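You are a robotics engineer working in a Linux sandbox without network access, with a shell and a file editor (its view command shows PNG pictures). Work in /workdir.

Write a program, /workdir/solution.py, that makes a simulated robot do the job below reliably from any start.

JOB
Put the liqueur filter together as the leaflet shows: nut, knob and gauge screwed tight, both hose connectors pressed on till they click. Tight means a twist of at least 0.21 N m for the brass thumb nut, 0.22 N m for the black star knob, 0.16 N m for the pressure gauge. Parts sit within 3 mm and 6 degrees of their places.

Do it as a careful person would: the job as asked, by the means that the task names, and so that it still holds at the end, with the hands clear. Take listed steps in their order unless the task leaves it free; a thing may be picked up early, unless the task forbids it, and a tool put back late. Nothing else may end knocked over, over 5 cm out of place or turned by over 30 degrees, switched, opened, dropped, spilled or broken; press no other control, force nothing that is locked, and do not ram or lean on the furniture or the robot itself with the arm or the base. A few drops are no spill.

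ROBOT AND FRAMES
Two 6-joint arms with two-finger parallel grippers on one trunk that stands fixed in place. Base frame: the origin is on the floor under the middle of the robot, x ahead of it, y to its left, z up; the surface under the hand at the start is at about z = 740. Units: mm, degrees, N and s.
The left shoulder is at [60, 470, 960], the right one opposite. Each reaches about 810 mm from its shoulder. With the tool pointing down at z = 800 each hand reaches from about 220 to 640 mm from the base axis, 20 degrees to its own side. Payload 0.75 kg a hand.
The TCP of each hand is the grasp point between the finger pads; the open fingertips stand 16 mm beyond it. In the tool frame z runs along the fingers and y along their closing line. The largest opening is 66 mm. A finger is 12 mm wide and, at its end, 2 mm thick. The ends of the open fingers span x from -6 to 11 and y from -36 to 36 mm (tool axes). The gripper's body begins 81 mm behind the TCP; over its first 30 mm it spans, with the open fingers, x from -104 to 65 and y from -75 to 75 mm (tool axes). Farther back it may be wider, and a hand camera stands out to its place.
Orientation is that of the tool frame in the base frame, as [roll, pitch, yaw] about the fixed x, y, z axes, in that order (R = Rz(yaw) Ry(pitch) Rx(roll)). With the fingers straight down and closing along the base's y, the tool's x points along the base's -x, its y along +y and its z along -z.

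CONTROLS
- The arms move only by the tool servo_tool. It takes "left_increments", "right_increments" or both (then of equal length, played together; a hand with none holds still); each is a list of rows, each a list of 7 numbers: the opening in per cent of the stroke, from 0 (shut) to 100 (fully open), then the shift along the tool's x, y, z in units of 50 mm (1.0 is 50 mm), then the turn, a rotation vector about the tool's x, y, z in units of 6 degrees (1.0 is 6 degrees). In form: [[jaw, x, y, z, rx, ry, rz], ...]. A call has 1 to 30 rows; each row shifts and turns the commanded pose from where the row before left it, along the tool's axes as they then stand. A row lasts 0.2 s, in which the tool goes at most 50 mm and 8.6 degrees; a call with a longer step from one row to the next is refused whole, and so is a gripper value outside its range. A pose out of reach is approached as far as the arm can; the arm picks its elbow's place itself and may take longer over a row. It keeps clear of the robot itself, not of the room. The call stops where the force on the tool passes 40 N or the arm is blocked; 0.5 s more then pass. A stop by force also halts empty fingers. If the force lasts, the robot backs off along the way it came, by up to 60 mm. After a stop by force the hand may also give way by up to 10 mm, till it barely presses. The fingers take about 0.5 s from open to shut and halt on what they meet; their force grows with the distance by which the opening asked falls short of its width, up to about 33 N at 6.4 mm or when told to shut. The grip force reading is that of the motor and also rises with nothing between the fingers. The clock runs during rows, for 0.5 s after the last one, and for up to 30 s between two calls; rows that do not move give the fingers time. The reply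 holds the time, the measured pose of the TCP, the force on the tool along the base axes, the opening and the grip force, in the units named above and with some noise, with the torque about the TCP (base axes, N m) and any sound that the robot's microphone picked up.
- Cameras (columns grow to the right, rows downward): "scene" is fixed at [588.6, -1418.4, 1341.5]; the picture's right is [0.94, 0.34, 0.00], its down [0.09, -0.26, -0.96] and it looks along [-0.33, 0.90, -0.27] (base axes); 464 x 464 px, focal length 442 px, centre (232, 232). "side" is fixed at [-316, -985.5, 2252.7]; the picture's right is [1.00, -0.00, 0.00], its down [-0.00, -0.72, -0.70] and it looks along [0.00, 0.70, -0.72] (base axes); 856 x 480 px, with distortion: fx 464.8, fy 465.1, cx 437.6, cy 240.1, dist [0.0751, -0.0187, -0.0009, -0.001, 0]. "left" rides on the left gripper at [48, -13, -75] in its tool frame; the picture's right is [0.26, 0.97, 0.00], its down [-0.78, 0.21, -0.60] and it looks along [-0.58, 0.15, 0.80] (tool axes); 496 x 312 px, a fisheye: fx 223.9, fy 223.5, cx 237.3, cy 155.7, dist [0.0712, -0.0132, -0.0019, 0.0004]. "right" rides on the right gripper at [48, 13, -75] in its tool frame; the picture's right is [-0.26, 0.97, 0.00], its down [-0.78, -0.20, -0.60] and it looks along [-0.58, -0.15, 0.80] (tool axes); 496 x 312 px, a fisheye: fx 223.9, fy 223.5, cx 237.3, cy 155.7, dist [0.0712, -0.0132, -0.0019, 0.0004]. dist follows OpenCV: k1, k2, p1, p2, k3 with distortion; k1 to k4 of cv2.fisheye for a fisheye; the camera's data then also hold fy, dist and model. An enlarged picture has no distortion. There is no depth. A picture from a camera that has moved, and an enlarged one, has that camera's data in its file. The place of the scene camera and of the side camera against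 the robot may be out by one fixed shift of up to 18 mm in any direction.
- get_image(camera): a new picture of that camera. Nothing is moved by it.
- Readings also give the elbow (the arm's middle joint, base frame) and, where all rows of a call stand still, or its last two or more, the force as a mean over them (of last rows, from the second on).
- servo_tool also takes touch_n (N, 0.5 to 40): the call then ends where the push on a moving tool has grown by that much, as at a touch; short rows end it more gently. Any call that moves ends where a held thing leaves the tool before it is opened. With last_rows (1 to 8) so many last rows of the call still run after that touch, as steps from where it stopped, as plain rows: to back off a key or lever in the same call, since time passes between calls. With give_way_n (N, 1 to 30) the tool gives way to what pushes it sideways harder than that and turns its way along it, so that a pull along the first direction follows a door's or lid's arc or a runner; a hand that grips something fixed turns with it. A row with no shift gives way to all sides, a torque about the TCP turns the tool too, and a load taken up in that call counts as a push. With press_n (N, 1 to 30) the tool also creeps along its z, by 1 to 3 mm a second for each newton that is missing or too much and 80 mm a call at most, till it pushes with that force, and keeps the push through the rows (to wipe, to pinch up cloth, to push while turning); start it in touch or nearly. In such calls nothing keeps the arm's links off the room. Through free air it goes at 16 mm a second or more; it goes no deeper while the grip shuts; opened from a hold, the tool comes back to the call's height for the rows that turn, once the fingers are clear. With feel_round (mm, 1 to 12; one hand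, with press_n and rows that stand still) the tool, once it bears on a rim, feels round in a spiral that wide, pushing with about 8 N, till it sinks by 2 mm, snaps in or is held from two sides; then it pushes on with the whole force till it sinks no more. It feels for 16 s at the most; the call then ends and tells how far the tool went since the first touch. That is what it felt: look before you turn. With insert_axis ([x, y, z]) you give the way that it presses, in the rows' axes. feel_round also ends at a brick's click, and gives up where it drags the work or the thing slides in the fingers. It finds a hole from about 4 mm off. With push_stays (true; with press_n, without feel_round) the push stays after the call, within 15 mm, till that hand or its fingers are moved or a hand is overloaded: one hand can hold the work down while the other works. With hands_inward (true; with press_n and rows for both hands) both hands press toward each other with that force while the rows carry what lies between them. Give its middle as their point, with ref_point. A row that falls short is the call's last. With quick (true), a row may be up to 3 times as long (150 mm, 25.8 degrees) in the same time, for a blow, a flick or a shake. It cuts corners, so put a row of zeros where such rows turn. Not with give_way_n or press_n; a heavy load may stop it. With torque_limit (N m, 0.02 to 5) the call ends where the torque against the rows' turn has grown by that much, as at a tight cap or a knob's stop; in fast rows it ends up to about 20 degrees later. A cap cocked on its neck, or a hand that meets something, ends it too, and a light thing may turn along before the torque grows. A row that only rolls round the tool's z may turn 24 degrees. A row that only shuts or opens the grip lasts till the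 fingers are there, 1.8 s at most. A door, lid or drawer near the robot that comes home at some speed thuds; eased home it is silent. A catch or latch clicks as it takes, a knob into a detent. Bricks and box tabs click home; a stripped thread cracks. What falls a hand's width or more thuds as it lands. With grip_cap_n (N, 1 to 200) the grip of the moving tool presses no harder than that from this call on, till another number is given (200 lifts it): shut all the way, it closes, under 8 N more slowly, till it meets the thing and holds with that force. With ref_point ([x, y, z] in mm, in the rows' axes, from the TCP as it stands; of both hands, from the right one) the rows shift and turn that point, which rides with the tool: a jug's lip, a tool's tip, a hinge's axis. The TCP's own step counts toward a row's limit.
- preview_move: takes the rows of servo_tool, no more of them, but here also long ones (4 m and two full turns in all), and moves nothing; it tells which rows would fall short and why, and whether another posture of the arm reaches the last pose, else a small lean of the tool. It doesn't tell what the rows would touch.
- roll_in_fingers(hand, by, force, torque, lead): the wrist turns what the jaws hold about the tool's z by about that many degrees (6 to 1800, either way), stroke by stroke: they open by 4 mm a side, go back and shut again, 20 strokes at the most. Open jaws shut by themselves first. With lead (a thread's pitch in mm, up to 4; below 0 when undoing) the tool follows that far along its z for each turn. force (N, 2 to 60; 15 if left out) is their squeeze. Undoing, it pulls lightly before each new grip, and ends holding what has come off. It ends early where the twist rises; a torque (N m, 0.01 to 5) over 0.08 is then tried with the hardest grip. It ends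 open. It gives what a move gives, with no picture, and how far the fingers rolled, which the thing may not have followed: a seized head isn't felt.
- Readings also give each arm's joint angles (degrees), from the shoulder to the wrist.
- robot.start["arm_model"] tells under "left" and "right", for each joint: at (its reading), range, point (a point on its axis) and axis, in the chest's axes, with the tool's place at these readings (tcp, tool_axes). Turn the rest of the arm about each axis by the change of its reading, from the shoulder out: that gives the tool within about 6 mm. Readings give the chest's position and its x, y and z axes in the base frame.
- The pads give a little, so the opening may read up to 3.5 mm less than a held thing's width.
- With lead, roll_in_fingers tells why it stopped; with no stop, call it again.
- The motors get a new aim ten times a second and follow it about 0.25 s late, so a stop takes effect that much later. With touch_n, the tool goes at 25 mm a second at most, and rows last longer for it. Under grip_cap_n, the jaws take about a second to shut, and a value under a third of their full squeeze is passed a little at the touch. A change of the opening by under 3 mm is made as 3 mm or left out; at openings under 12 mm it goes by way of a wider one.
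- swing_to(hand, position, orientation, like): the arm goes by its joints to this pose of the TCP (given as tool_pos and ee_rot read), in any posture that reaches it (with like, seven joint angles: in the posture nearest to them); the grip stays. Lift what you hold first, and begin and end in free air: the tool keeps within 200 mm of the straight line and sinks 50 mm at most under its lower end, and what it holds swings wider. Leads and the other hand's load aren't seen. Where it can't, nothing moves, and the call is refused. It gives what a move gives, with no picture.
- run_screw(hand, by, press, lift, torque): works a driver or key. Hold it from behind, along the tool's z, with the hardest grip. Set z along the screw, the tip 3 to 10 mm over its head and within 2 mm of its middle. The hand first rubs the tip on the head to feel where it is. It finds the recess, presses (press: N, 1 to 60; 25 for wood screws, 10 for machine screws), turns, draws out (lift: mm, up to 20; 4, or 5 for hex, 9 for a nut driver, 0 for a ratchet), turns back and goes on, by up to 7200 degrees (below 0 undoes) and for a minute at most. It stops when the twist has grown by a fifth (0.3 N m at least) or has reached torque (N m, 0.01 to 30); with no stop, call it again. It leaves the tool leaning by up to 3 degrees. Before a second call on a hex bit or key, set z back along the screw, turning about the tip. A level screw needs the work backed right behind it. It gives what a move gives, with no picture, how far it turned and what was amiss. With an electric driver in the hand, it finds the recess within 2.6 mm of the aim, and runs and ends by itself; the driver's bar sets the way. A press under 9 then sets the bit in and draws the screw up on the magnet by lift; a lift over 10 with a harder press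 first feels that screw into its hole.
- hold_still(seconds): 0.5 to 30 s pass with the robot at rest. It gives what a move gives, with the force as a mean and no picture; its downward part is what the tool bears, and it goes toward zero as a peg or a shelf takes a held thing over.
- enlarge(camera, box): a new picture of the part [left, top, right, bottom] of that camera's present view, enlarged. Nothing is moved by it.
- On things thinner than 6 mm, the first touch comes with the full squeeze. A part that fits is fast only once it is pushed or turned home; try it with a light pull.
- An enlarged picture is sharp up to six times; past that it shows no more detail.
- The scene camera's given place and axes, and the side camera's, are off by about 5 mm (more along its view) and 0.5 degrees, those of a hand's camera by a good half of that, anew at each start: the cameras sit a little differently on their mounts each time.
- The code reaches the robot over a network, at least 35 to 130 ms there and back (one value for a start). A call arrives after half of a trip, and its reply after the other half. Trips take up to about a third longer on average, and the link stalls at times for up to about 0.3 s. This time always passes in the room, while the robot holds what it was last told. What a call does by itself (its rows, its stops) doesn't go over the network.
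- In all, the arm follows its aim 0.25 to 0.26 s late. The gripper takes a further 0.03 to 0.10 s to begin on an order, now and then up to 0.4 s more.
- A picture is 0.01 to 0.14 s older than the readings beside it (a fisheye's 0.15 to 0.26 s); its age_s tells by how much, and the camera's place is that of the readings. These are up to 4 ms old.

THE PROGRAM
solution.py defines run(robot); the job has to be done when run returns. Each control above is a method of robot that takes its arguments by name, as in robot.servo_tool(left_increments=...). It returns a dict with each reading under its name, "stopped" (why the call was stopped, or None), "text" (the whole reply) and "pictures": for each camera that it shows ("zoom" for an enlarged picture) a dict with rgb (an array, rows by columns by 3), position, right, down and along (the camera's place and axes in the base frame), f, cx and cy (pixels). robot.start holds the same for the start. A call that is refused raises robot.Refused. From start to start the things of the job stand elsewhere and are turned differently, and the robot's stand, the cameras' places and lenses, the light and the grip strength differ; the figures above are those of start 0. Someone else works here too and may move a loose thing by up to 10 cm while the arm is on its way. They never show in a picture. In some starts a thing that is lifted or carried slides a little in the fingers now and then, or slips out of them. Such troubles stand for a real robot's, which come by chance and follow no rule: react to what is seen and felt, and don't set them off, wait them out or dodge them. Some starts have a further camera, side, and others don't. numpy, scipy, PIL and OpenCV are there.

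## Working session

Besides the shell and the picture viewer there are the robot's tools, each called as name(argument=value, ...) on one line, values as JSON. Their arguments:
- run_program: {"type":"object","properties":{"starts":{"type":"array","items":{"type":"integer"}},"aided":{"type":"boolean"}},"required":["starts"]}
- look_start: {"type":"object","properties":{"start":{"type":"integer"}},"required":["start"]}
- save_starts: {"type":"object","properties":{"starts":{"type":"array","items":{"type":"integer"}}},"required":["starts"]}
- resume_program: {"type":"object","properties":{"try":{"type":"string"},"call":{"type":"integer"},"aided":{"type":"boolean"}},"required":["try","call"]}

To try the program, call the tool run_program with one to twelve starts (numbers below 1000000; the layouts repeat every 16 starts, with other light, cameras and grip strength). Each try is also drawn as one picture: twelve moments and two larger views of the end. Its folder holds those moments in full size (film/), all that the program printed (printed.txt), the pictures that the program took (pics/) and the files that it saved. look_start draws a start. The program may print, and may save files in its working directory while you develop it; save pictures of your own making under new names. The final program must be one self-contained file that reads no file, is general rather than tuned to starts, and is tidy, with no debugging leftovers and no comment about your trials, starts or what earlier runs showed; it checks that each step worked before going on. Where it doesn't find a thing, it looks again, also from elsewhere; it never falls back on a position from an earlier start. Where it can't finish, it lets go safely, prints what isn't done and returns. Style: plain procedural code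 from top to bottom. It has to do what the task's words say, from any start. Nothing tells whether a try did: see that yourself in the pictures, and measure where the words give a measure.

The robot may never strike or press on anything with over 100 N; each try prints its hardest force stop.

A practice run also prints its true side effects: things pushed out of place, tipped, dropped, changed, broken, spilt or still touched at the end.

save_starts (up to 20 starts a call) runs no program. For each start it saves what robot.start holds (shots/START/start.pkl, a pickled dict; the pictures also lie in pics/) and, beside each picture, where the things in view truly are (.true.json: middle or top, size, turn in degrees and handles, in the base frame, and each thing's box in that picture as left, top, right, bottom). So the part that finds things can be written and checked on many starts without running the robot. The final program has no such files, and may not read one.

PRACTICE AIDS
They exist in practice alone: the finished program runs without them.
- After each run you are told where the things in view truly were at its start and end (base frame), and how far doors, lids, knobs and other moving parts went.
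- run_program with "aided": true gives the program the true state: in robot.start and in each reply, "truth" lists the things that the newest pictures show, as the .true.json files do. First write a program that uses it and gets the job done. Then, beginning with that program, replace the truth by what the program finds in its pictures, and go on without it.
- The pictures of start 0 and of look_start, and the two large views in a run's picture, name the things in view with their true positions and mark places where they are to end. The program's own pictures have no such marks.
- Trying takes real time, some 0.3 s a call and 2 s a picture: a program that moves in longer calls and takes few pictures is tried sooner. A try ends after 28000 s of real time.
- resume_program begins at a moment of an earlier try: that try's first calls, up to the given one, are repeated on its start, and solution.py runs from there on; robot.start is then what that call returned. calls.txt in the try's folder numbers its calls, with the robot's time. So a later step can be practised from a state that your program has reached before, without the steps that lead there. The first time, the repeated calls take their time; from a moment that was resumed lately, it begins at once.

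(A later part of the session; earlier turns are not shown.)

View /workdir/dev/v.png

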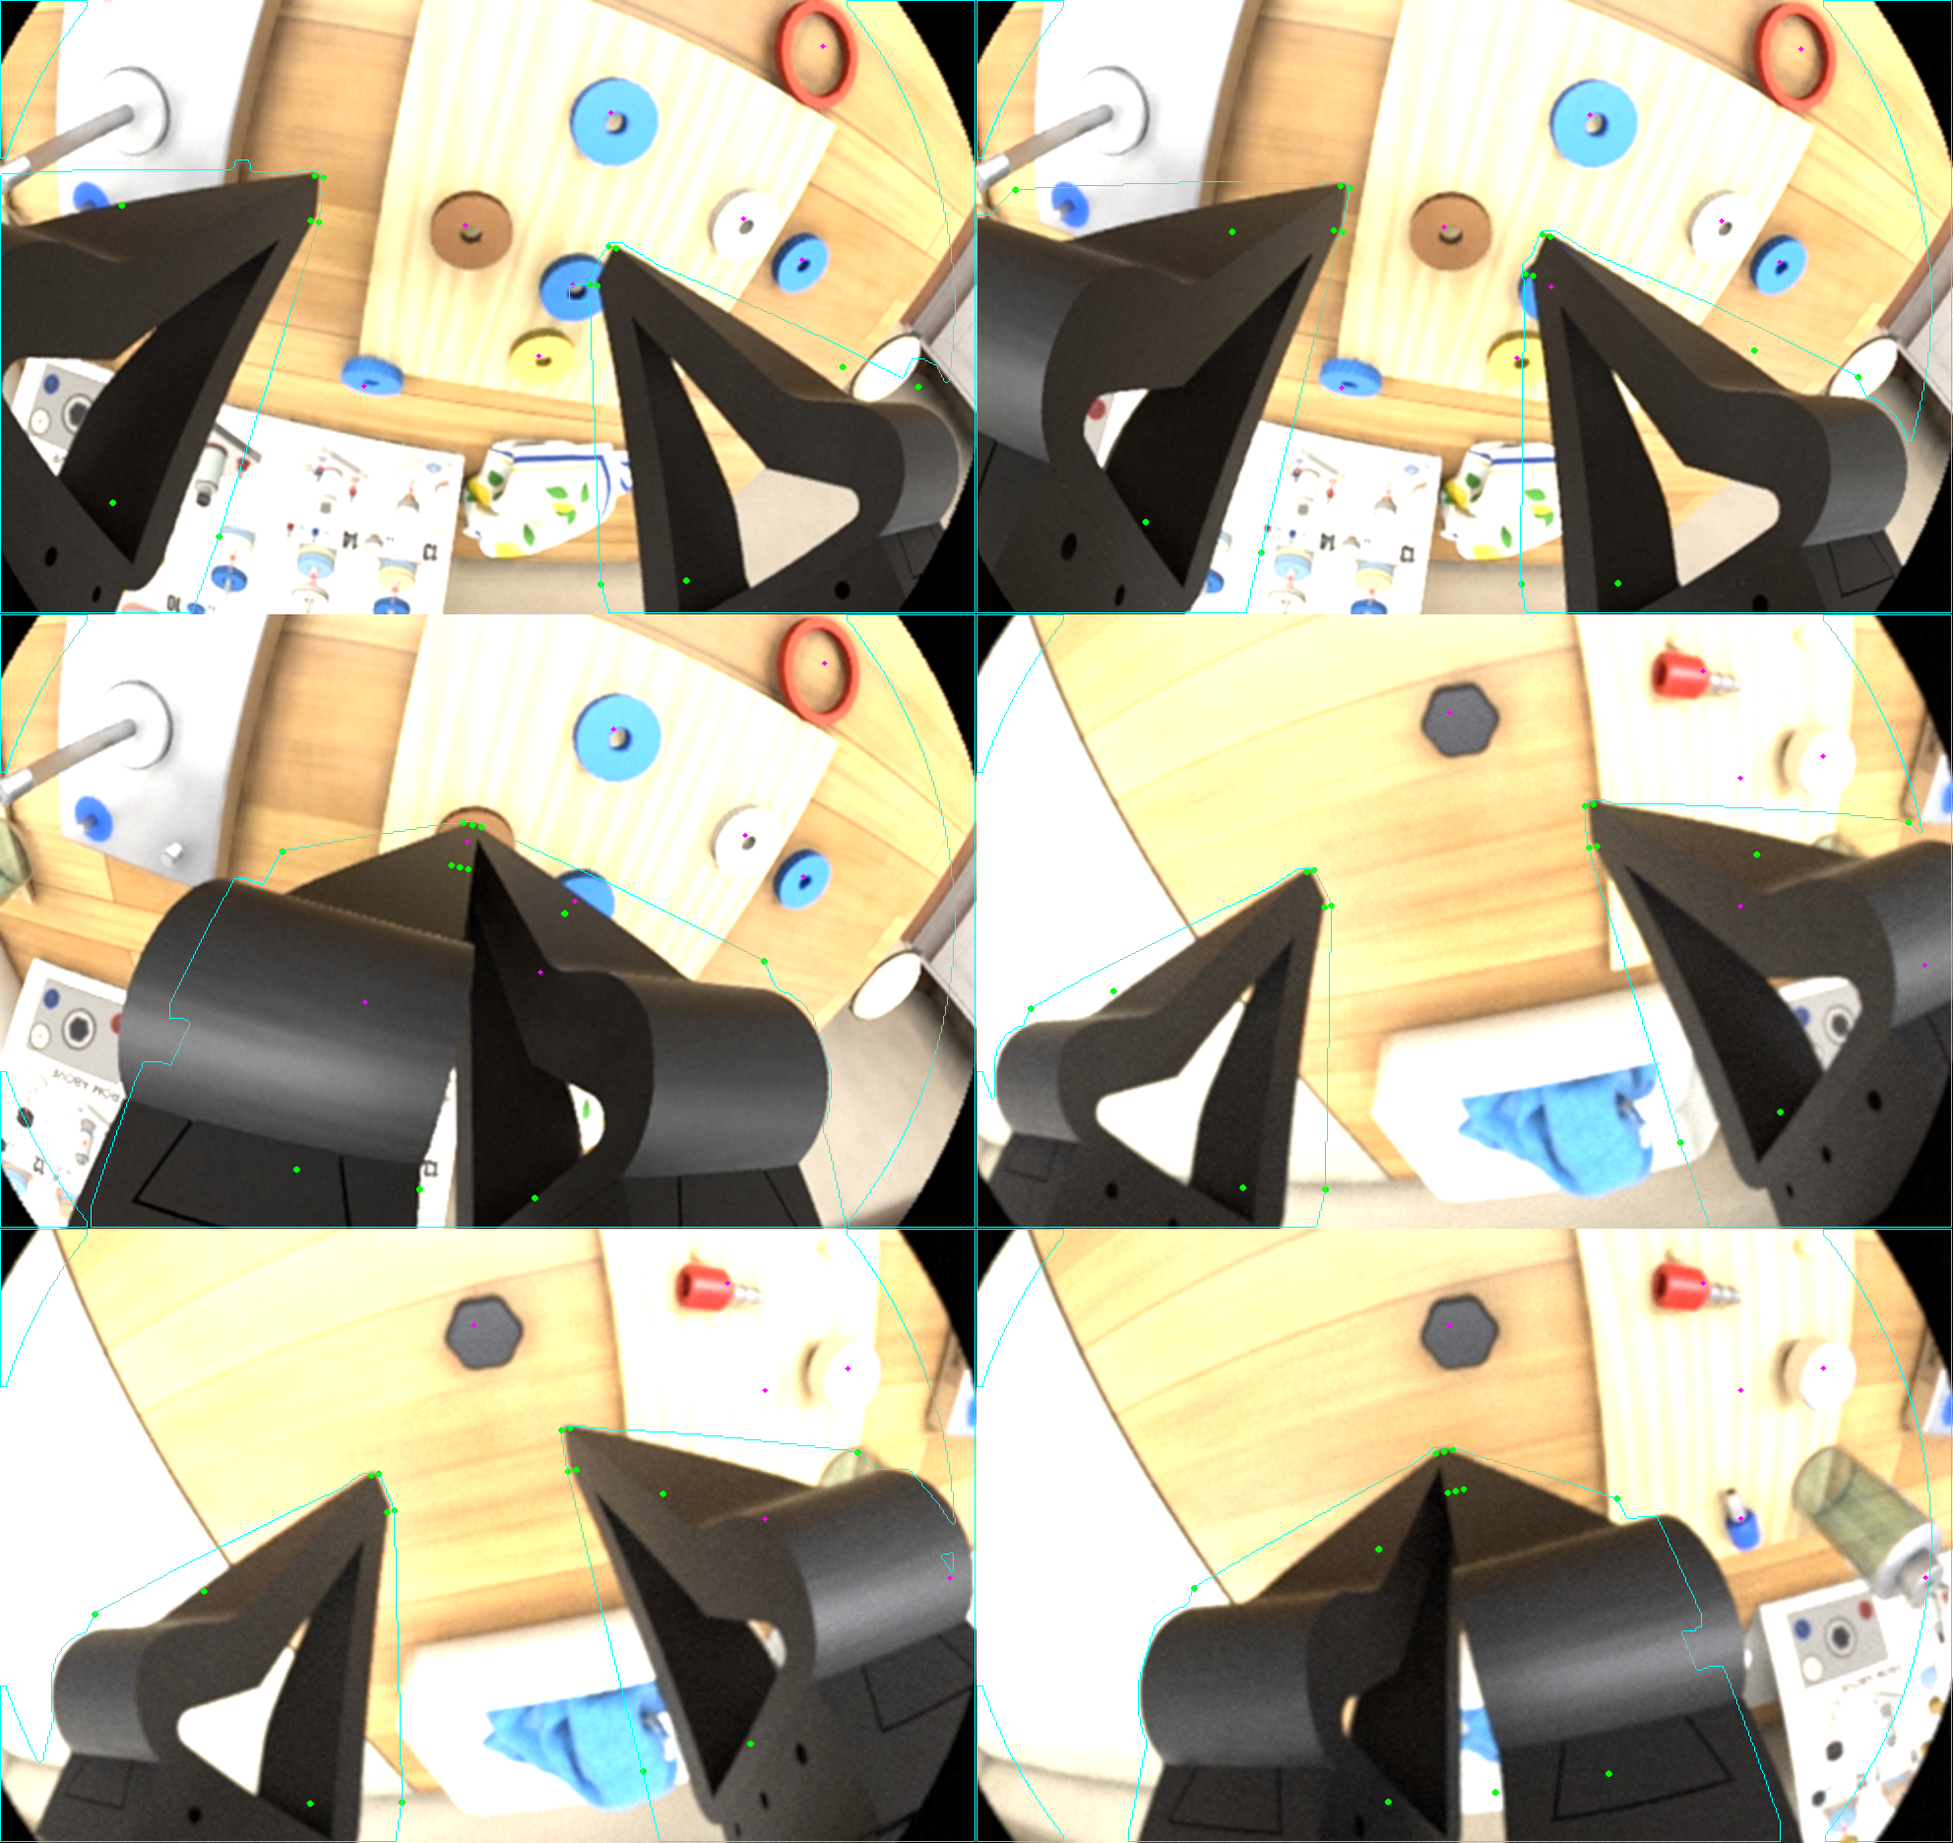

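```bash
cd /workdir && ls && wc -l dev/src/*.py dev/*.py
```

```text
dev
pics
runs
shots
solution.py
start0
  200 dev/src/s1_core.py
   97 dev/src/s2_motion.py
  226 dev/src/s3_vision.py
  144 dev/src/s4_base.py
   14 dev/a1.py
   17 dev/a10.py
   10 dev/a11.py
   10 dev/a2.py
   33 dev/a3.py
   26 dev/a4.py
   16 dev/a5.py
   15 dev/a6.py
   37 dev/a7.py
   15 dev/a8.py
   14 dev/a9.py
    5 dev/build.py
   20 dev/cam0.py
    7 dev/devhooks.py
   31 dev/ex.py
   86 dev/fit0.py
   17 dev/kin0.py
  675 dev/lib.py
   13 dev/mont.py
   17 dev/off.py
   16 dev/summ.py
   24 dev/t_cal.py
   13 dev/t_fric.py
 1798 total
```

```bash
cd /workdir && cat dev/src/s1_core.py dev/src/s2_motion.py
```

```text
"""Puts the liqueur filter together: ring, discs and pads, nut, bell, knob, gauge, hose connectors."""
from types import SimpleNamespace as Bag

import cv2
import numpy as np
from scipy.spatial.transform import Rotation

HANDS = ("left", "right")
UP = np.array([0.0, 0.0, 1.0])
STROKE = 66.0
UPPER_ARM, ELBOW_BEND, FOREARM, HAND_LENGTH = 305.94, 11.31, 300.0, 199.8
JOINT_LOW = np.array([-170.0, -100.0, 20.0, -120.0, 14.0, -171.0])
JOINT_HIGH = np.array([170.0, 68.0, 170.0, 120.0, 123.0, 171.0])
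FRICTION = np.array([0.27, 0.65, 0.38, 0.12, 0.1, 0.3])

# Sections (x from, x to, y from, y to, z) through a finger, y counted outward from its pad.
FINGER = [[(-3.5, 7.5, 0, 2, 16), (-27, 30, 0, 20, -47)], [(-27, 30, 0, 20, -47), (-20, 22, 0, 22, -81)]]
BODY = np.array([[x, y, z] for x, y, z in [(2, 36, 16), (2, -36, 16), (30, 55, -47), (30, -55, -47), (-27, 55, -47),
                                           (-27, -55, -47), (22, 75, -81), (22, -75, -81), (-22, 75, -81), (-22, -75, -81),
                                           (65, 22, -70), (65, -22, -70), (-95, 22, -92), (-95, -22, -92)]], float)

TABLE = 740.0
PLATE, BOSS, SHOULDER, ROD_TOP = 24.0, 28.0, 116.0, 158.0
NIPPLE = {"red": (-67.0, -28.4), "blue": (67.0, -28.4)}
STUD = (66.6, 32.2)
STEEL = np.array([0.99, 0.99, 1.02])

S = Bag()


class Trouble(Exception):
    """A step did not work."""


# ---------------------------------------------------------------- geometry

def unit(v):
    v = np.asarray(v, float)
    return v / (np.linalg.norm(v) + 1e-12)


def turn(axis, degrees):
    return cv2.Rodrigues(unit(axis) * np.radians(degrees))[0]


def from_rotvec(degrees):
    return cv2.Rodrigues(np.radians(np.asarray(degrees, float)))[0]


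def to_rotvec(R):
    return Rotation.from_matrix(R).as_rotvec(degrees=True)


def about_y(degrees):
    c, s = np.cos(np.radians(degrees)), np.sin(np.radians(degrees))
    return np.array([[c, 0, s], [0, 1, 0], [-s, 0, c]])


def about_z(degrees):
    c, s = np.cos(np.radians(degrees)), np.sin(np.radians(degrees))
    return np.array([[c, -s, 0], [s, c, 0], [0, 0, 1]])


def angle(a, b):
    return np.degrees(np.arctan2(np.linalg.norm(np.cross(a, b)), np.dot(a, b)))


def bearing(v):
    return np.degrees(np.arctan2(v[1], v[0]))


def wrap(degrees):
    return (degrees + 180.0) % 360.0 - 180.0


def swing(a, b):
    """The shortest rotation that takes direction a to direction b."""
    axis = np.cross(a, b)
    if np.linalg.norm(axis) < 1e-9:
        axis = np.cross(a, [0.3, 0.5, 0.8])
    return turn(axis, angle(a, b))


def pose(R, p):
    T = np.eye(4)
    T[:3, :3], T[:3, 3] = R, p
    return T


def inverse(T):
    return pose(T[:3, :3].T, -T[:3, :3].T @ T[:3, 3])


def carry(T, points):
    return np.asarray(points, float) @ T[:3, :3].T + T[:3, 3]


def shifted(T, by):
    return pose(T[:3, :3], T[:3, 3] + by)


def turned(T, R, centre):
    return pose(R @ T[:3, :3], centre + R @ (T[:3, 3] - centre))


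def between(A, B, share):
    R = A[:3, :3] @ from_rotvec(share * to_rotvec(A[:3, :3].T @ B[:3, :3]))
    return pose(R, A[:3, 3] + share * (B[:3, 3] - A[:3, 3]))


def gap(A, B):
    """Distance and angle between two poses."""
    return np.linalg.norm(A[:3, 3] - B[:3, 3]), np.linalg.norm(to_rotvec(A[:3, :3].T @ B[:3, :3]))


def pointing(heading, lean):
    """Tool axes with the camera behind the fingers, which lean towards the heading."""
    return about_z(heading) @ about_y(180.0 - lean)


# ---------------------------------------------------------------- the arms

def forward(arm, q):
    R = about_z(-arm.side * q[0]) @ about_y(q[1])
    p = arm.shoulder + R @ [60.0, 0.0, 300.0]
    R = R @ about_y(q[2])
    p = p + FOREARM * R[:, 2]
    R = R @ about_z(-arm.side * q[3]) @ about_y(q[4]) @ about_z(-arm.side * q[5])
    return pose(R, p + HAND_LENGTH * R[:, 2])


def backward(arm, T):
    """Joint angles for a tool pose; a wrist out of reach gives an elbow angle below its limit."""
    d = T[:3, 3] - HAND_LENGTH * T[:3, 2] - arm.shoulder
    far = np.linalg.norm(d)
    slope = np.degrees(np.arctan2(np.hypot(d[0], d[1]), d[2]))
    upper, fore = (np.degrees(np.arccos(np.clip((a * a + far * far - b * b) / (2 * a * far), -1, 1)))
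                   for a, b in ((UPPER_ARM, FOREARM), (FOREARM, UPPER_ARM)))
    q2 = slope - upper - ELBOW_BEND
    q3 = slope + fore - q2 - max(0.0, far - UPPER_ARM - FOREARM)
    M = (about_z(bearing(d)) @ about_y(slope + fore)).T @ T[:3, :3]
    return np.array([-arm.side * bearing(d), q2, q3, -arm.side * bearing(M[:2, 2]),
                     np.degrees(np.arccos(np.clip(M[2, 2], -1, 1))), -arm.side * bearing((-M[2, 0], M[2, 1]))])


def as_true(arm, T):
    return forward(arm, backward(arm, T) + arm.fix[:6])


def joints_for(arm, T):
    """What the joints read when the tool truly is at T."""
    q = backward(arm, T) - arm.fix[:6]
    q[5] = wrap(q[5])
    return q


def slack(arm, T):
    """Degrees left to the nearest joint limit."""
    q = joints_for(arm, T)
    return min((q - JOINT_LOW).min(), (JOINT_HIGH - q).min())


def read_pose(reply, name):
    return pose(Rotation.from_euler("xyz", reply[name + "_ee_rot"], degrees=True).as_matrix(), reply[name + "_tool_pos"])


def take_readings(reply):
    S.reply = reply
    for arm in S.arms:
        arm.read = read_pose(reply, arm.name)
        arm.q = backward(arm, arm.read)
        arm.width = reply[arm.name + "_width"]
        arm.force = np.array(reply.get(arm.name + "_mean force") or reply[arm.name + "_force"])
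        arm.torque = np.array(reply[arm.name + "_wrist_torque"])


def other(arm):
    return S.arms[arm is S.arms[0]]


def tool(arm):
    return forward(arm, arm.q + arm.fix[:6])


def begin(robot):
    S.robot, S.arms, S.stack, S.bell_on = robot, [], 0.0, False
    for name, side in zip(HANDS, (1, -1)):
        shoulder = np.add(robot.start["chest position"], robot.start["arm_model"][name]["point"][1])
        S.arms.append(Bag(name=name, side=side, shoulder=shoulder, fix=np.zeros(12), jaw=STROKE, held=None,
                          bias=np.zeros(6), drag=np.zeros(6), tint=np.ones(3, np.float32)))
    take_readings(robot.start)
    for arm in S.arms:
        arm.aim = arm.read.copy()
        arm.mount = inverse(arm.read) @ camera_pose(robot.start["pictures"][arm.name])
        arm.open_view = develop(arm, robot.start["pictures"][arm.name])


def camera_pose(picture):
    u, _, vt = np.linalg.svd(np.array([picture["right"], picture["down"], picture["along"]]).T)
    return pose(u @ vt, picture["position"])
# ---------------------------------------------------------------- moving

def send(arm, aims, **options):
    """Plays aims (poses as the motors read them), one to a row. Tells why it stopped early, if it did."""
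    for first in range(0, len(aims), 30):
        rows = []
        for T in aims[first:first + 30]:
            step = inverse(arm.aim) @ T
            rows.append([float(v) for v in (100 * arm.jaw / STROKE, *(step[:3, 3] / 50), *(to_rotvec(step[:3, :3]) / 6))])
            arm.aim = T
        take_readings(S.robot.servo_tool(**{arm.name + "_increments": rows}, **options))
        if S.reply["stopped"]:
            arm.aim = arm.read.copy()
            return S.reply["stopped"]
    return None


def in_rows(start, aims, pace):
    """Cuts a chain of aims into rows of at most pace millimetres, and a turn to match."""
    rows = []
    for T in aims:
        far, wide = gap(start, T)
        count = int(max(far / pace, wide / min(8.0, 1.5 + pace / 3))) + 1
        rows += [between(start, T, (k + 1) / count) for k in range(count)]
        start = T
    return rows


def follow(arm, joints, pace=40.0, rest=2, free=True, **options):
    """Goes through a chain of joint readings. Each joint is led by as much as its friction holds it back."""
    start = last = arm.q
    aims, run = [], np.zeros(6)
    for q in joints:
        run = np.where((q - last) * run < 0, 0, run) + q - last
        arm.drag = np.clip(arm.drag + (q - last) / 0.06, -1, 1)
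        aims.append(forward(arm, q + arm.bias + FRICTION * arm.drag))
        last = q
    stopped = send(arm, in_rows(arm.aim, aims, pace) + aims[-1:] * rest, **options)
    if free and not stopped:
        lead = backward(arm, arm.aim) - arm.q
        slid = (abs(run) > 0.3) & ((abs(arm.q - start) > 0.15) | (abs(run) > 3))
        arm.drag = np.where(slid, np.sign(run), np.clip((lead - arm.bias) / FRICTION, -1, 1))
        arm.bias = np.clip(lead - FRICTION * arm.drag, -4, 4)
    return stopped


def straight(arm, start, goal, pace):
    return [joints_for(arm, T) for T in in_rows(start, [goal], 0.9 * pace)]


def glide(arm, goal, pace=25.0, **options):
    """A straight move of the tool to a true pose."""
    joints = straight(arm, tool(arm), goal, pace)
    if min(min((q - JOINT_LOW).min(), (JOINT_HIGH - q).min()) for q in joints[len(joints) // 2:]) < -3:
        raise Trouble("a pose is out of reach")
    return follow(arm, joints, pace, **options)


def wrist_step(arm, point, miss):
    """Turns of the two easy-going wrist joints that shift a point of the hand by about miss."""
    q = arm.q + arm.fix[:6]
    here = carry(forward(arm, q), point)
    J = np.array([carry(forward(arm, q + 0.1 * np.eye(6)[j]), point) - here for j in (3, 4)]).T / 0.1
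    return np.linalg.solve(J.T @ J + 0.2 * np.eye(2), J.T @ miss)


def settle(arm, goal, within=0.6, point=(0, 0, 10), high=1.5):
    """Brings a point of the hand to its goal: by the whole arm while far off, then by the wrist alone."""
    for _ in range(6):
        miss = carry(goal, point) - carry(tool(arm), point)
        along = abs(miss @ goal[:3, 2])
        if along > high or np.linalg.norm(miss) > 3.0 or gap(goal, tool(arm))[1] > 1.3:
            follow(arm, [joints_for(arm, goal)], rest=2)
        elif np.sqrt(max(miss @ miss - along ** 2, 0)) > within:
            q = backward(arm, arm.aim)
            q[3:5] += wrist_step(arm, point, miss)
            send(arm, [forward(arm, q)] * 2)
        else:
            return


def set_jaw(arm, width, rows=3, **options):
    arm.jaw = float(np.clip(width, 0.0, STROKE))
    return send(arm, [arm.aim] * rows, **options)


def sweep(arm, goal, **options):
    """A move by the joints, which stays within reach all the way."""
    start, end = arm.q, joints_for(arm, goal)
    fine = [start + (end - start) * k / 120 for k in range(1, 121)]
    joints, last = [], arm.read
    for q, after in zip(fine, fine[1:] + [None]):
        far, wide = (99, 99) if after is None else gap(last, forward(arm, after))
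        if far > 36 or wide > 7:
            joints.append(q)
            last = forward(arm, q)
    return follow(arm, joints, 45.0, **options)
```

```bash
cd /workdir && cat dev/src/s3_vision.py dev/src/s4_base.py
```

```text
# ---------------------------------------------------------------- pictures

def project(pic, points):
    """Pixels of points given in the camera's frame."""
    x, y, z = points[..., 0], points[..., 1], points[..., 2]
    if pic.dist is None:
        scale = 1 / np.maximum(z, 1e-3)
    else:
        r = np.hypot(x, y) + 1e-9
        t = np.arctan2(r, z)
        scale = t * np.polyval([*pic.dist[::-1], 1], t * t) / r
    return np.stack([pic.cx + pic.f * x * scale, pic.cy + pic.fy * y * scale], -1)


def pixels(pic, points):
    return project(pic, carry(inverse(pic.T), points))


def rays(pic, uv):
    """Directions, in the base frame, in which pixels look."""
    a = (np.asarray(uv, float) - [pic.cx, pic.cy]) / [pic.f, pic.fy]
    r = np.linalg.norm(a, axis=-1, keepdims=True) + 1e-9
    if pic.dist is None:
        t = np.arctan(r)
    else:
        t = r.copy()
        for _ in range(6):
            t = r / np.polyval([*pic.dist[::-1], 1], t * t)
    return np.concatenate([a / r * np.sin(t), np.cos(t)], -1) @ pic.T[:3, :3].T


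def on_level(pic, uv, z):
    d = rays(pic, uv)
    return pic.T[:3, 3] + d * (z - pic.T[2, 3]) / np.minimum(d[..., 2:], -1e-3)


def lens_of(data):
    return Bag(f=data["f"], fy=data.get("fy", data["f"]), cx=data["cx"], cy=data["cy"],
               dist=np.array(data["dist"]) if data.get("model") == "fisheye" else None)


def eye(arm, fix=None):
    """The hand camera's pose in the tool's frame."""
    fix = arm.fix if fix is None else fix
    return shifted(arm.mount, fix[6:9]) @ pose(from_rotvec(fix[9:]), 0)


def aimed_lens(arm, T):
    """The hand camera as it would be with the tool at T."""
    lens = lens_of(S.robot.start["pictures"][arm.name])
    lens.T = T @ eye(arm)
    return lens


def develop(arm, data):
    pic = lens_of(data)
    pic.arm, pic.rgb, pic.width = arm, data["rgb"], arm.width
    pic.size = np.array(pic.rgb.shape[1::-1])
    pic.q = backward(arm, camera_pose(data) @ inverse(arm.mount))
    pic.tool = forward(arm, pic.q + arm.fix[:6])
    pic.T = pic.tool @ eye(arm)
    pic.soft = 16 * np.sqrt(cv2.GaussianBlur(pic.rgb.astype(np.float32), (0, 0), 0.8) + 6)
    pic.covered = finger_mask(pic)
    return pic


def photo(arm):
    return develop(arm, S.robot.get_image(camera=arm.name)["pictures"][arm.name])


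def closeup(arm, points, margin=6):
    """An enlarged picture that takes in the given points."""
    uv = pixels(aimed_lens(arm, tool(arm)), points)
    size = np.array(S.robot.start["pictures"][arm.name]["rgb"].shape[1::-1])
    low, high = np.clip(uv.min(0) - margin, 0, size), np.clip(uv.max(0) + margin, 0, size)
    half = np.clip((high - low).max() / 2, 40, 130)
    middle = np.clip((low + high) / 2, half, size - half)
    box = [int(v) for v in (*(middle - half), *(middle + half))]
    return develop(arm, S.robot.enlarge(camera=arm.name, box=box)["pictures"]["zoom"])


def finger_hulls(width):
    """Corner points of the convex pieces of both fingers, in the tool's frame."""
    return [[[x, side * (width / 2 + y), z] for x0, x1, y0, y1, z in piece for x in (x0, x1) for y in (y0, y1)]
            for side in (1, -1) for piece in FINGER]


def finger_mask(pic):
    mask = np.zeros(pic.rgb.shape[:2], np.uint8)
    share = np.linspace(0, 1, 9)[:, None, None, None]
    for hull in np.array(finger_hulls(pic.width)):
        points = carry(inverse(eye(pic.arm)), (hull[:, None] * share + hull[None] * (1 - share)).reshape(-1, 3))
        uv = np.clip(project(pic, points[points[:, 2] > 8]), -3000, 3000)
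        cv2.fillConvexPoly(mask, cv2.convexHull(uv.astype(np.int32)), 1)
    reach = int(pic.f * 0.035)
    dark = cv2.GaussianBlur(pic.rgb.max(2), (0, 0), 1.0) < 70
    mask = (cv2.dilate(mask, np.ones((2 * reach + 1,) * 2, np.uint8)) & dark) | cv2.erode(mask, np.ones((reach,) * 2, np.uint8))
    if pic.dist is not None:
        v, u = np.indices(mask.shape)
        mask |= np.hypot(u - pic.cx, v - pic.cy) > 250
    return cv2.dilate(mask, np.ones((7, 7), np.uint8)) > 0


def in_sight(pic, uv):
    ok = (uv > 3).all(-1) & (uv < pic.size - 3).all(-1)
    at = np.where(ok[..., None], uv, 0).astype(int)
    return ok & ~pic.covered[at[..., 1], at[..., 0]]


def look_up(image, uv):
    uv = (uv - 0.5).astype(np.float32)
    return cv2.remap(image, uv[..., 0], uv[..., 1], cv2.INTER_LINEAR, borderMode=cv2.BORDER_REPLICATE)


# ---------------------------------------------------------------- fitting shapes to edges

def shape_of(rims=(), walls=(), lines=(), solids=(), block=None):
    """Rims (x, y, z, radius), round walls (x, y, z0, z1, r0, r1) and lines give edges; solids and a block hide them."""
    points, tangents = [np.zeros((0, 3))], [np.zeros((0, 3))]
    for x, y, z, r in rims:
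        a = np.linspace(0, 2 * np.pi, int(10 + 2 * r), endpoint=False)
        points.append(np.c_[x + r * np.cos(a), y + r * np.sin(a), 0 * a + z])
        tangents.append(np.c_[-np.sin(a), np.cos(a), 0 * a])
    for a, b in np.array(lines, float).reshape(-1, 2, 3):
        count = int(3 + np.linalg.norm(b - a) / 7)
        points.append(a + (np.arange(count)[:, None] + 0.5) / count * (b - a))
        tangents.append(np.tile(unit(b - a), (count, 1)))
    strips = [(x, y, z0 + t * (z1 - z0), r0 + t * (r1 - r0), (r1 - r0) / (z1 - z0), side)
              for x, y, z0, z1, r0, r1 in walls for count in [int(3 + (z1 - z0) / 3)]
              for t in (np.arange(count) + 0.5) / count for side in (1, -1)]
    return Bag(points=np.vstack(points), tangents=np.vstack(tangents), strips=np.array(strips).reshape(-1, 6),
               solids=list(solids), block=block)


def hidden(shape, points, viewpoint):
    d = viewpoint - points
    d[abs(d) < 1e-6] = 1e-6
    out = np.zeros(len(points), bool)
    flat = d[:, 0] ** 2 + d[:, 1] ** 2
    for x, y, z0, z1, r in shape.solids:
        px, py = points[:, 0] - x, points[:, 1] - y
        b = px * d[:, 0] + py * d[:, 1]
        square = b * b - flat * (px * px + py * py - (r - 0.25) ** 2)
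        root = np.sqrt(np.maximum(square, 0))
        t0, t1 = (z0 + 0.25 - points[:, 2]) / d[:, 2], (z1 - 0.25 - points[:, 2]) / d[:, 2]
        enter = np.maximum(np.maximum((-b - root) / flat, np.minimum(t0, t1)), 0)
        out |= (square > 0) & (np.minimum(np.minimum((root - b) / flat, np.maximum(t0, t1)), 1) > enter)
    if shape.block is not None:
        t0, t1 = (np.add(shape.block[0], 0.3) - points) / d, (np.subtract(shape.block[1], 0.3) - points) / d
        out |= np.minimum(np.maximum(t0, t1).min(1), 1) > np.maximum(np.minimum(t0, t1).max(1), 0)
    return out


def outline(pic, shape, T, screens=()):
    """The edge points of a shape at T that the picture can show, their pixels and the edges' normals."""
    viewpoint = carry(inverse(T), pic.T[:3, 3])
    x, y, z, r, slope, side = shape.strips.T
    cosine = (r + slope * (viewpoint[2] - z)) / (np.hypot(viewpoint[0] - x, viewpoint[1] - y) + 1e-6)
    a = np.arctan2(viewpoint[1] - y, viewpoint[0] - x) + side * np.arccos(np.clip(cosine, -1, 1))
    seen = abs(cosine) < 0.97
    points = np.vstack([shape.points, np.c_[x + r * np.cos(a), y + r * np.sin(a), z][seen]])
    tangents = np.vstack([shape.tangents, np.c_[slope * np.cos(a), slope * np.sin(a), 0 * a + 1][seen]])
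    keep = ~hidden(shape, points, viewpoint)
    points, tangents = carry(T, points[keep]), tangents[keep] @ T[:3, :3].T
    uv = pixels(pic, points)
    keep = in_sight(pic, uv)
    for other, place in screens:
        keep &= ~hidden(other, carry(inverse(place), points), carry(inverse(place), pic.T[:3, 3]))
    along = pixels(pic, points[keep] + 0.1 * tangents[keep]) - uv[keep]
    return points[keep], uv[keep], along[:, ::-1] * [1, -1] / (np.linalg.norm(along, axis=1, keepdims=True) + 1e-9)


def nearest_edges(pic, uv, normals, span):
    """How far along each normal the best edge lies, and how much it can be trusted."""
    s = np.arange(-span - 1, span + 1.01, 0.5)
    line = uv[:, None] + s[:, None] * normals[:, None]
    across = 1.3 * (normals[:, ::-1] * [1, -1])[:, None]
    profile = (look_up(pic.soft, line - across) + look_up(pic.soft, line) + look_up(pic.soft, line + across)) / 3
    slope = np.linalg.norm(profile[:, 2:] - profile[:, :-2], axis=2)
    inner, s = slope[:, 1:-1], s[2:-2]
    merit = ((inner >= slope[:, :-2]) & (inner > slope[:, 2:])) * np.minimum(inner, 22) * np.exp(-(s / span) ** 2)
    k, best = np.arange(len(uv)), merit.argmax(1)
    before, peak, after = slope[k, best], slope[k, best + 1], slope[k, best + 2]
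    offset = s[best] + 0.25 * (before - after) / np.minimum(before - 2 * peak + after, -1e-6)
    return offset, (merit.max(1) > 0) * np.clip((peak - 2.0) / 6, 0, 1)


def twist_between(A, B):
    """Turn (degrees, about A's origin) and shift that take pose A to pose B."""
    return np.r_[to_rotvec(B[:3, :3] @ A[:3, :3].T), B[:3, 3] - A[:3, 3]]


def fit(pics, shape, T, spans, doubt, screens=(), anchor=None):
    """Pulls a shape onto the edges of pictures, searching spans millimetres wide.

    doubt says by how much (degrees about, millimetres along the base axes) it may leave the anchor pose."""
    anchor = T if anchor is None else anchor
    prior = np.diag(1 / np.array(doubt, float) ** 2)
    result = Bag(T=T, score=0.0, count=0, info=0 * prior)
    for span in spans:
        found = []
        for pic in pics:
            points, uv, normals = outline(pic, shape, T, screens)
            if len(points) > 5:
                reach = float(np.clip(span * pic.f / np.linalg.norm(T[:3, 3] - pic.T[:3, 3]), 2.0, 30.0))
                offset, trust = nearest_edges(pic, uv, normals, reach)
                found.append((pic, carry(inverse(T), points), uv + offset[:, None] * normals, normals, trust, reach))
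        if not found:
            return result
        for _ in range(2):
            info, pull, good = 0 * prior, np.zeros(6), []
            for pic, local, edge, normals, trust, reach in found:
                points = carry(T, local)
                uv = pixels(pic, points + 0.05 * np.eye(4, 3)[:, None])
                miss = ((edge - uv[3]) * normals).sum(1)
                G = ((uv[:3] - uv[3]) * normals).sum(2).T / 0.05
                J = np.c_[np.radians(np.cross(points - T[:3, 3], G)), G]
                soft = max(0.25 * reach, 0.6)
                weight = trust / (1 + (miss / soft) ** 2) / (2.5 * soft) ** 2
                info, pull = info + J.T @ (J * weight[:, None]), pull + J.T @ (weight * miss)
                good.append(trust * np.exp(-(miss / (1.5 * soft)) ** 2))
            step = np.linalg.solve(info + prior, pull + prior @ twist_between(T, anchor))
            T = pose(from_rotvec(step[:3]) @ T[:3, :3], T[:3, 3] + step[3:])
        good = np.concatenate(good)
        result = Bag(T=T, score=float(good.mean()), count=len(good), info=info)
    return result
# ---------------------------------------------------------------- the base, and calibration on it

def base_shape(with_rod, stack=0.0, bell=False):
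    """The base's edges; a stack of discs that high, or the bell, hides its middle."""
    corners = [(-89.6, -57.1), (89.6, -57.1), (89.6, 57.1), (-89.6, 57.1)]
    pins = [(*NIPPLE["red"], 5.0), (*NIPPLE["blue"], 3.8), (*STUD, 4.6)]
    rims = [(*NIPPLE["red"], PLATE, 15.0), (*NIPPLE["blue"], PLATE, 15.0)]
    rims += [(x, y, PLATE + 11.7, r - 0.4) for x, y, r in pins]
    walls = [(x, y, PLATE + 2, PLATE + 11, r, r) for x, y, r in pins]
    solids = [(x, y, PLATE, PLATE + 12, r) for x, y, r in pins] + [(0, 0, PLATE, SHOULDER, 5), (0, 0, PLATE, ROD_TOP, 3)]
    if stack:
        solids += [(0, 0, PLATE, BOSS + stack, 23.5), (0, 0, PLATE, PLATE + 9, 31.5)]
    else:
        rims.append((0, 0, BOSS - 0.3, 22.3))
    if bell:
        solids += [(0, 0, PLATE, 130, 31), (0, 0, PLATE, 168, 21)]
    elif with_rod:
        rims += [(0, 0, ROD_TOP - 0.8, 2.6), (0, 0, SHOULDER - 0.3, 4.6)]
        walls += [(0, 0, BOSS + 3, SHOULDER - 2, 4.8, 4.8), (0, 0, SHOULDER + 3, ROD_TOP - 2, 2.75, 2.75)]
    lines = [((*corners[k - 1], PLATE - 0.4), (*corners[k], PLATE - 0.4)) for k in range(4)]
    return shape_of(rims, walls, lines, solids, ((-89.6, -57.1, 0), (89.6, 57.1, PLATE - 0.4)))


def base_pose(x, y, yaw):
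    return pose(about_z(yaw), [x, y, TABLE])


def blobs(mask, least):
    count, labels, stats, middles = cv2.connectedComponentsWithStats(mask.astype(np.uint8))
    return [(middles[k] + 0.5, stats[k, 4], labels == k) for k in range(1, count) if stats[k, 4] >= least]


def spot_base(pic):
    """Finds the base by its red and blue patch."""
    r, g, b = np.log(cv2.GaussianBlur(pic.rgb.astype(np.float32), (0, 0), 1.0) / pic.arm.tint + 4).transpose(2, 0, 1)
    spots = []
    for mask in ((r - g > 0.3 + 1.2 * np.maximum(g - b, 0)) & (r > 4), (b - g > 0.3) & (b - r > 0.5) & (b > 4)):
        mask = cv2.morphologyEx((mask & ~pic.covered).astype(np.uint8), cv2.MORPH_CLOSE, np.ones((5, 5), np.uint8))
        spots.append([on_level(pic, middle, TABLE + PLATE) for middle, _, _ in blobs(mask, 20)])
    best, shape = None, base_shape(False, S.stack, S.bell_on)
    for red in spots[0]:
        for blue in spots[1]:
            if 115 < np.linalg.norm(blue - red) < 155:
                R = about_z(bearing(blue - red))
                T = pose(R, (red + blue) / 2 - R @ [0, NIPPLE["red"][1], PLATE])
                uv = pixels(pic, carry(T, [[x, y, PLATE] for x in (-60, -42, 42) for y in (0, 20, 40)]))
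                colours = look_up(pic.rgb, uv[None])[0] / pic.arm.tint + 4
                if np.median(colours.max(1) / colours.min(1)) < 1.3:
                    seen = fit([pic], shape, T, (9, 7, 5, 3, 2, 1), (4, 4, 6, 15, 15, 15))
                    if seen.score > 0.5 and seen.count > 90 and (best is None or seen.score > best.score):
                        best, best.grey = seen, colours
    return best


def renew(pic):
    pic.tool = forward(pic.arm, pic.q + pic.arm.fix[:6])
    pic.T = pic.tool @ eye(pic.arm)


def sighting(pic, seen):
    """Keeps a fitted base as the camera saw it, with weights that allow for play in the arm."""
    R = np.kron(np.eye(2), pic.T[:3, :3])
    spread = R.T @ np.linalg.inv(seen.info + 1e-4 * np.eye(6)) @ R + np.diag([0.15] * 3 + [0.5] * 3) ** 2
    return Bag(pic=pic, T=inverse(pic.T) @ seen.T, weights=np.linalg.cholesky(np.linalg.inv(spread)).T)


def solve_calibration(sightings):
    """The joint offsets, camera mounts and base pose that explain all sightings best."""
    doubt = np.array(([1.5, 1.0, 1.5, 3.0, 2.5, 3.0] + [2.0] * 3 + [0.3] * 3) * 2 + [1e3] * 3)
    x = np.r_[S.arms[0].fix, S.arms[1].fix, S.base[:2, 3], bearing(S.base[:, 0])]

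    def misfit(view, x):
        fix = x[:12] if view.pic.arm is S.arms[0] else x[12:24]
        camera = forward(view.pic.arm, view.pic.q + fix[:6]) @ eye(view.pic.arm, fix)
        return view.weights @ twist_between(view.T, inverse(camera) @ base_pose(*x[24:]))

    for _ in range(4):
        info, pull = np.diag(1 / doubt ** 2), np.r_[-x[:24] / doubt[:24] ** 2, 0, 0, 0]
        for view in sightings:
            miss, J = misfit(view, x), np.zeros((6, 27))
            for k in [*(range(12) if view.pic.arm is S.arms[0] else range(12, 24)), 24, 25, 26]:
                J[:, k] = (misfit(view, x + 0.01 * np.eye(27)[k]) - miss) / 0.01
            weight = 1 / (1 + miss @ miss / 25)
            info, pull = info + weight * J.T @ J, pull - weight * J.T @ miss
        x = x + np.linalg.solve(info, pull)
    S.arms[0].fix, S.arms[1].fix, S.base = x[:12], x[12:24], base_pose(*x[24:])
    for view in sightings:
        view.miss = np.linalg.norm(misfit(view, x))
        renew(view.pic)


def clear_view(arm, T, points):
    """The share of the points that the hand camera would see past its open fingers."""
    uv = pixels(aimed_lens(arm, T), points)
    return in_sight(arm.open_view, uv).mean()


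def base_viewpoints(arm, count):
    """Reachable, widely differing poses from which the hand camera sees the whole base."""
    marks = carry(S.base, [[x, y, PLATE] for x in (-85, 0, 85) for y in (-52, -28, 52)] + [[0, 0, ROD_TOP]])
    middle, rng, options = carry(S.base, [0, 0, 50]), np.random.default_rng(0), []
    heading = bearing(middle - arm.shoulder)
    for _ in range(3000):
        R = pointing(heading + rng.uniform(-70, 70), rng.uniform(-12, 45)) @ about_z(rng.uniform(-130, 130))
        T = pose(R, middle - R @ [rng.uniform(-70, 10), rng.uniform(-25, 25), rng.uniform(120, 230)])
        if slack(arm, T) > 8 and carry(T, BODY)[:, 2].min() > TABLE + ROD_TOP + 35:
            if abs(joints_for(arm, T)[3]) < 70 and clear_view(arm, T, marks) > 0.85 and clear_view(arm, T, marks[1::6]) == 1:
                options.append(T)
        if len(options) > 120:
            break
    if len(options) < count:
        raise Trouble("the base can't be seen from within reach")
    joints = np.array([joints_for(arm, T) for T in options]) * [1.5, 1, 0.7, 1, 1, 0.4]
    chosen = [int(np.argmin(np.linalg.norm(joints - joints.mean(0), axis=1)))]
    while len(chosen) < count:
        chosen.append(int(np.linalg.norm(joints[:, None] - joints[chosen], axis=2).min(1).argmax()))
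    return [options[k] for k in sorted(chosen, key=lambda k: joints[k, 5])]


def calibrate():
    sightings, greys = [], []
    for arm in S.arms:
        park(other(arm))
        for T in base_viewpoints(arm, 8):
            travel(arm, T, rest=3)
            wide = photo(arm)
            seen = spot_base(wide)
            if seen is None:
                continue
            greys += [(arm, colour) for colour in seen.grey if 60 < colour.max() < 235]
            close = closeup(arm, carry(seen.T, [[x, y, PLATE] for x in (-90, 90) for y in (-58, 58)] + [[0, 0, ROD_TOP]]))
            seen = fit([close], base_shape(False), seen.T, (3, 2, 1, 1), (3, 3, 3, 8, 8, 8))
            if seen.score > 0.4:
                sightings.append(sighting(close, seen))
        if sum(view.pic.arm is arm for view in sightings) < 4:
            raise Trouble("the base could not be seen well enough")
        grey = np.median([colour / colour.mean() for who, colour in greys if who is arm] + [np.ones(3)], axis=0)
        arm.tint = (grey / STEEL).astype(np.float32)
    for spans in ((3, 2, 1.5, 1), (1.5, 1, 0.7)):
        solve_calibration(sightings)
        sightings = [sighting(view.pic, fit([view.pic], base_shape(True), S.base, spans, (0.7, 0.7, 0.7, 3, 3, 3)))
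                     for view in sightings]
    solve_calibration(sightings)
    return sightings
```

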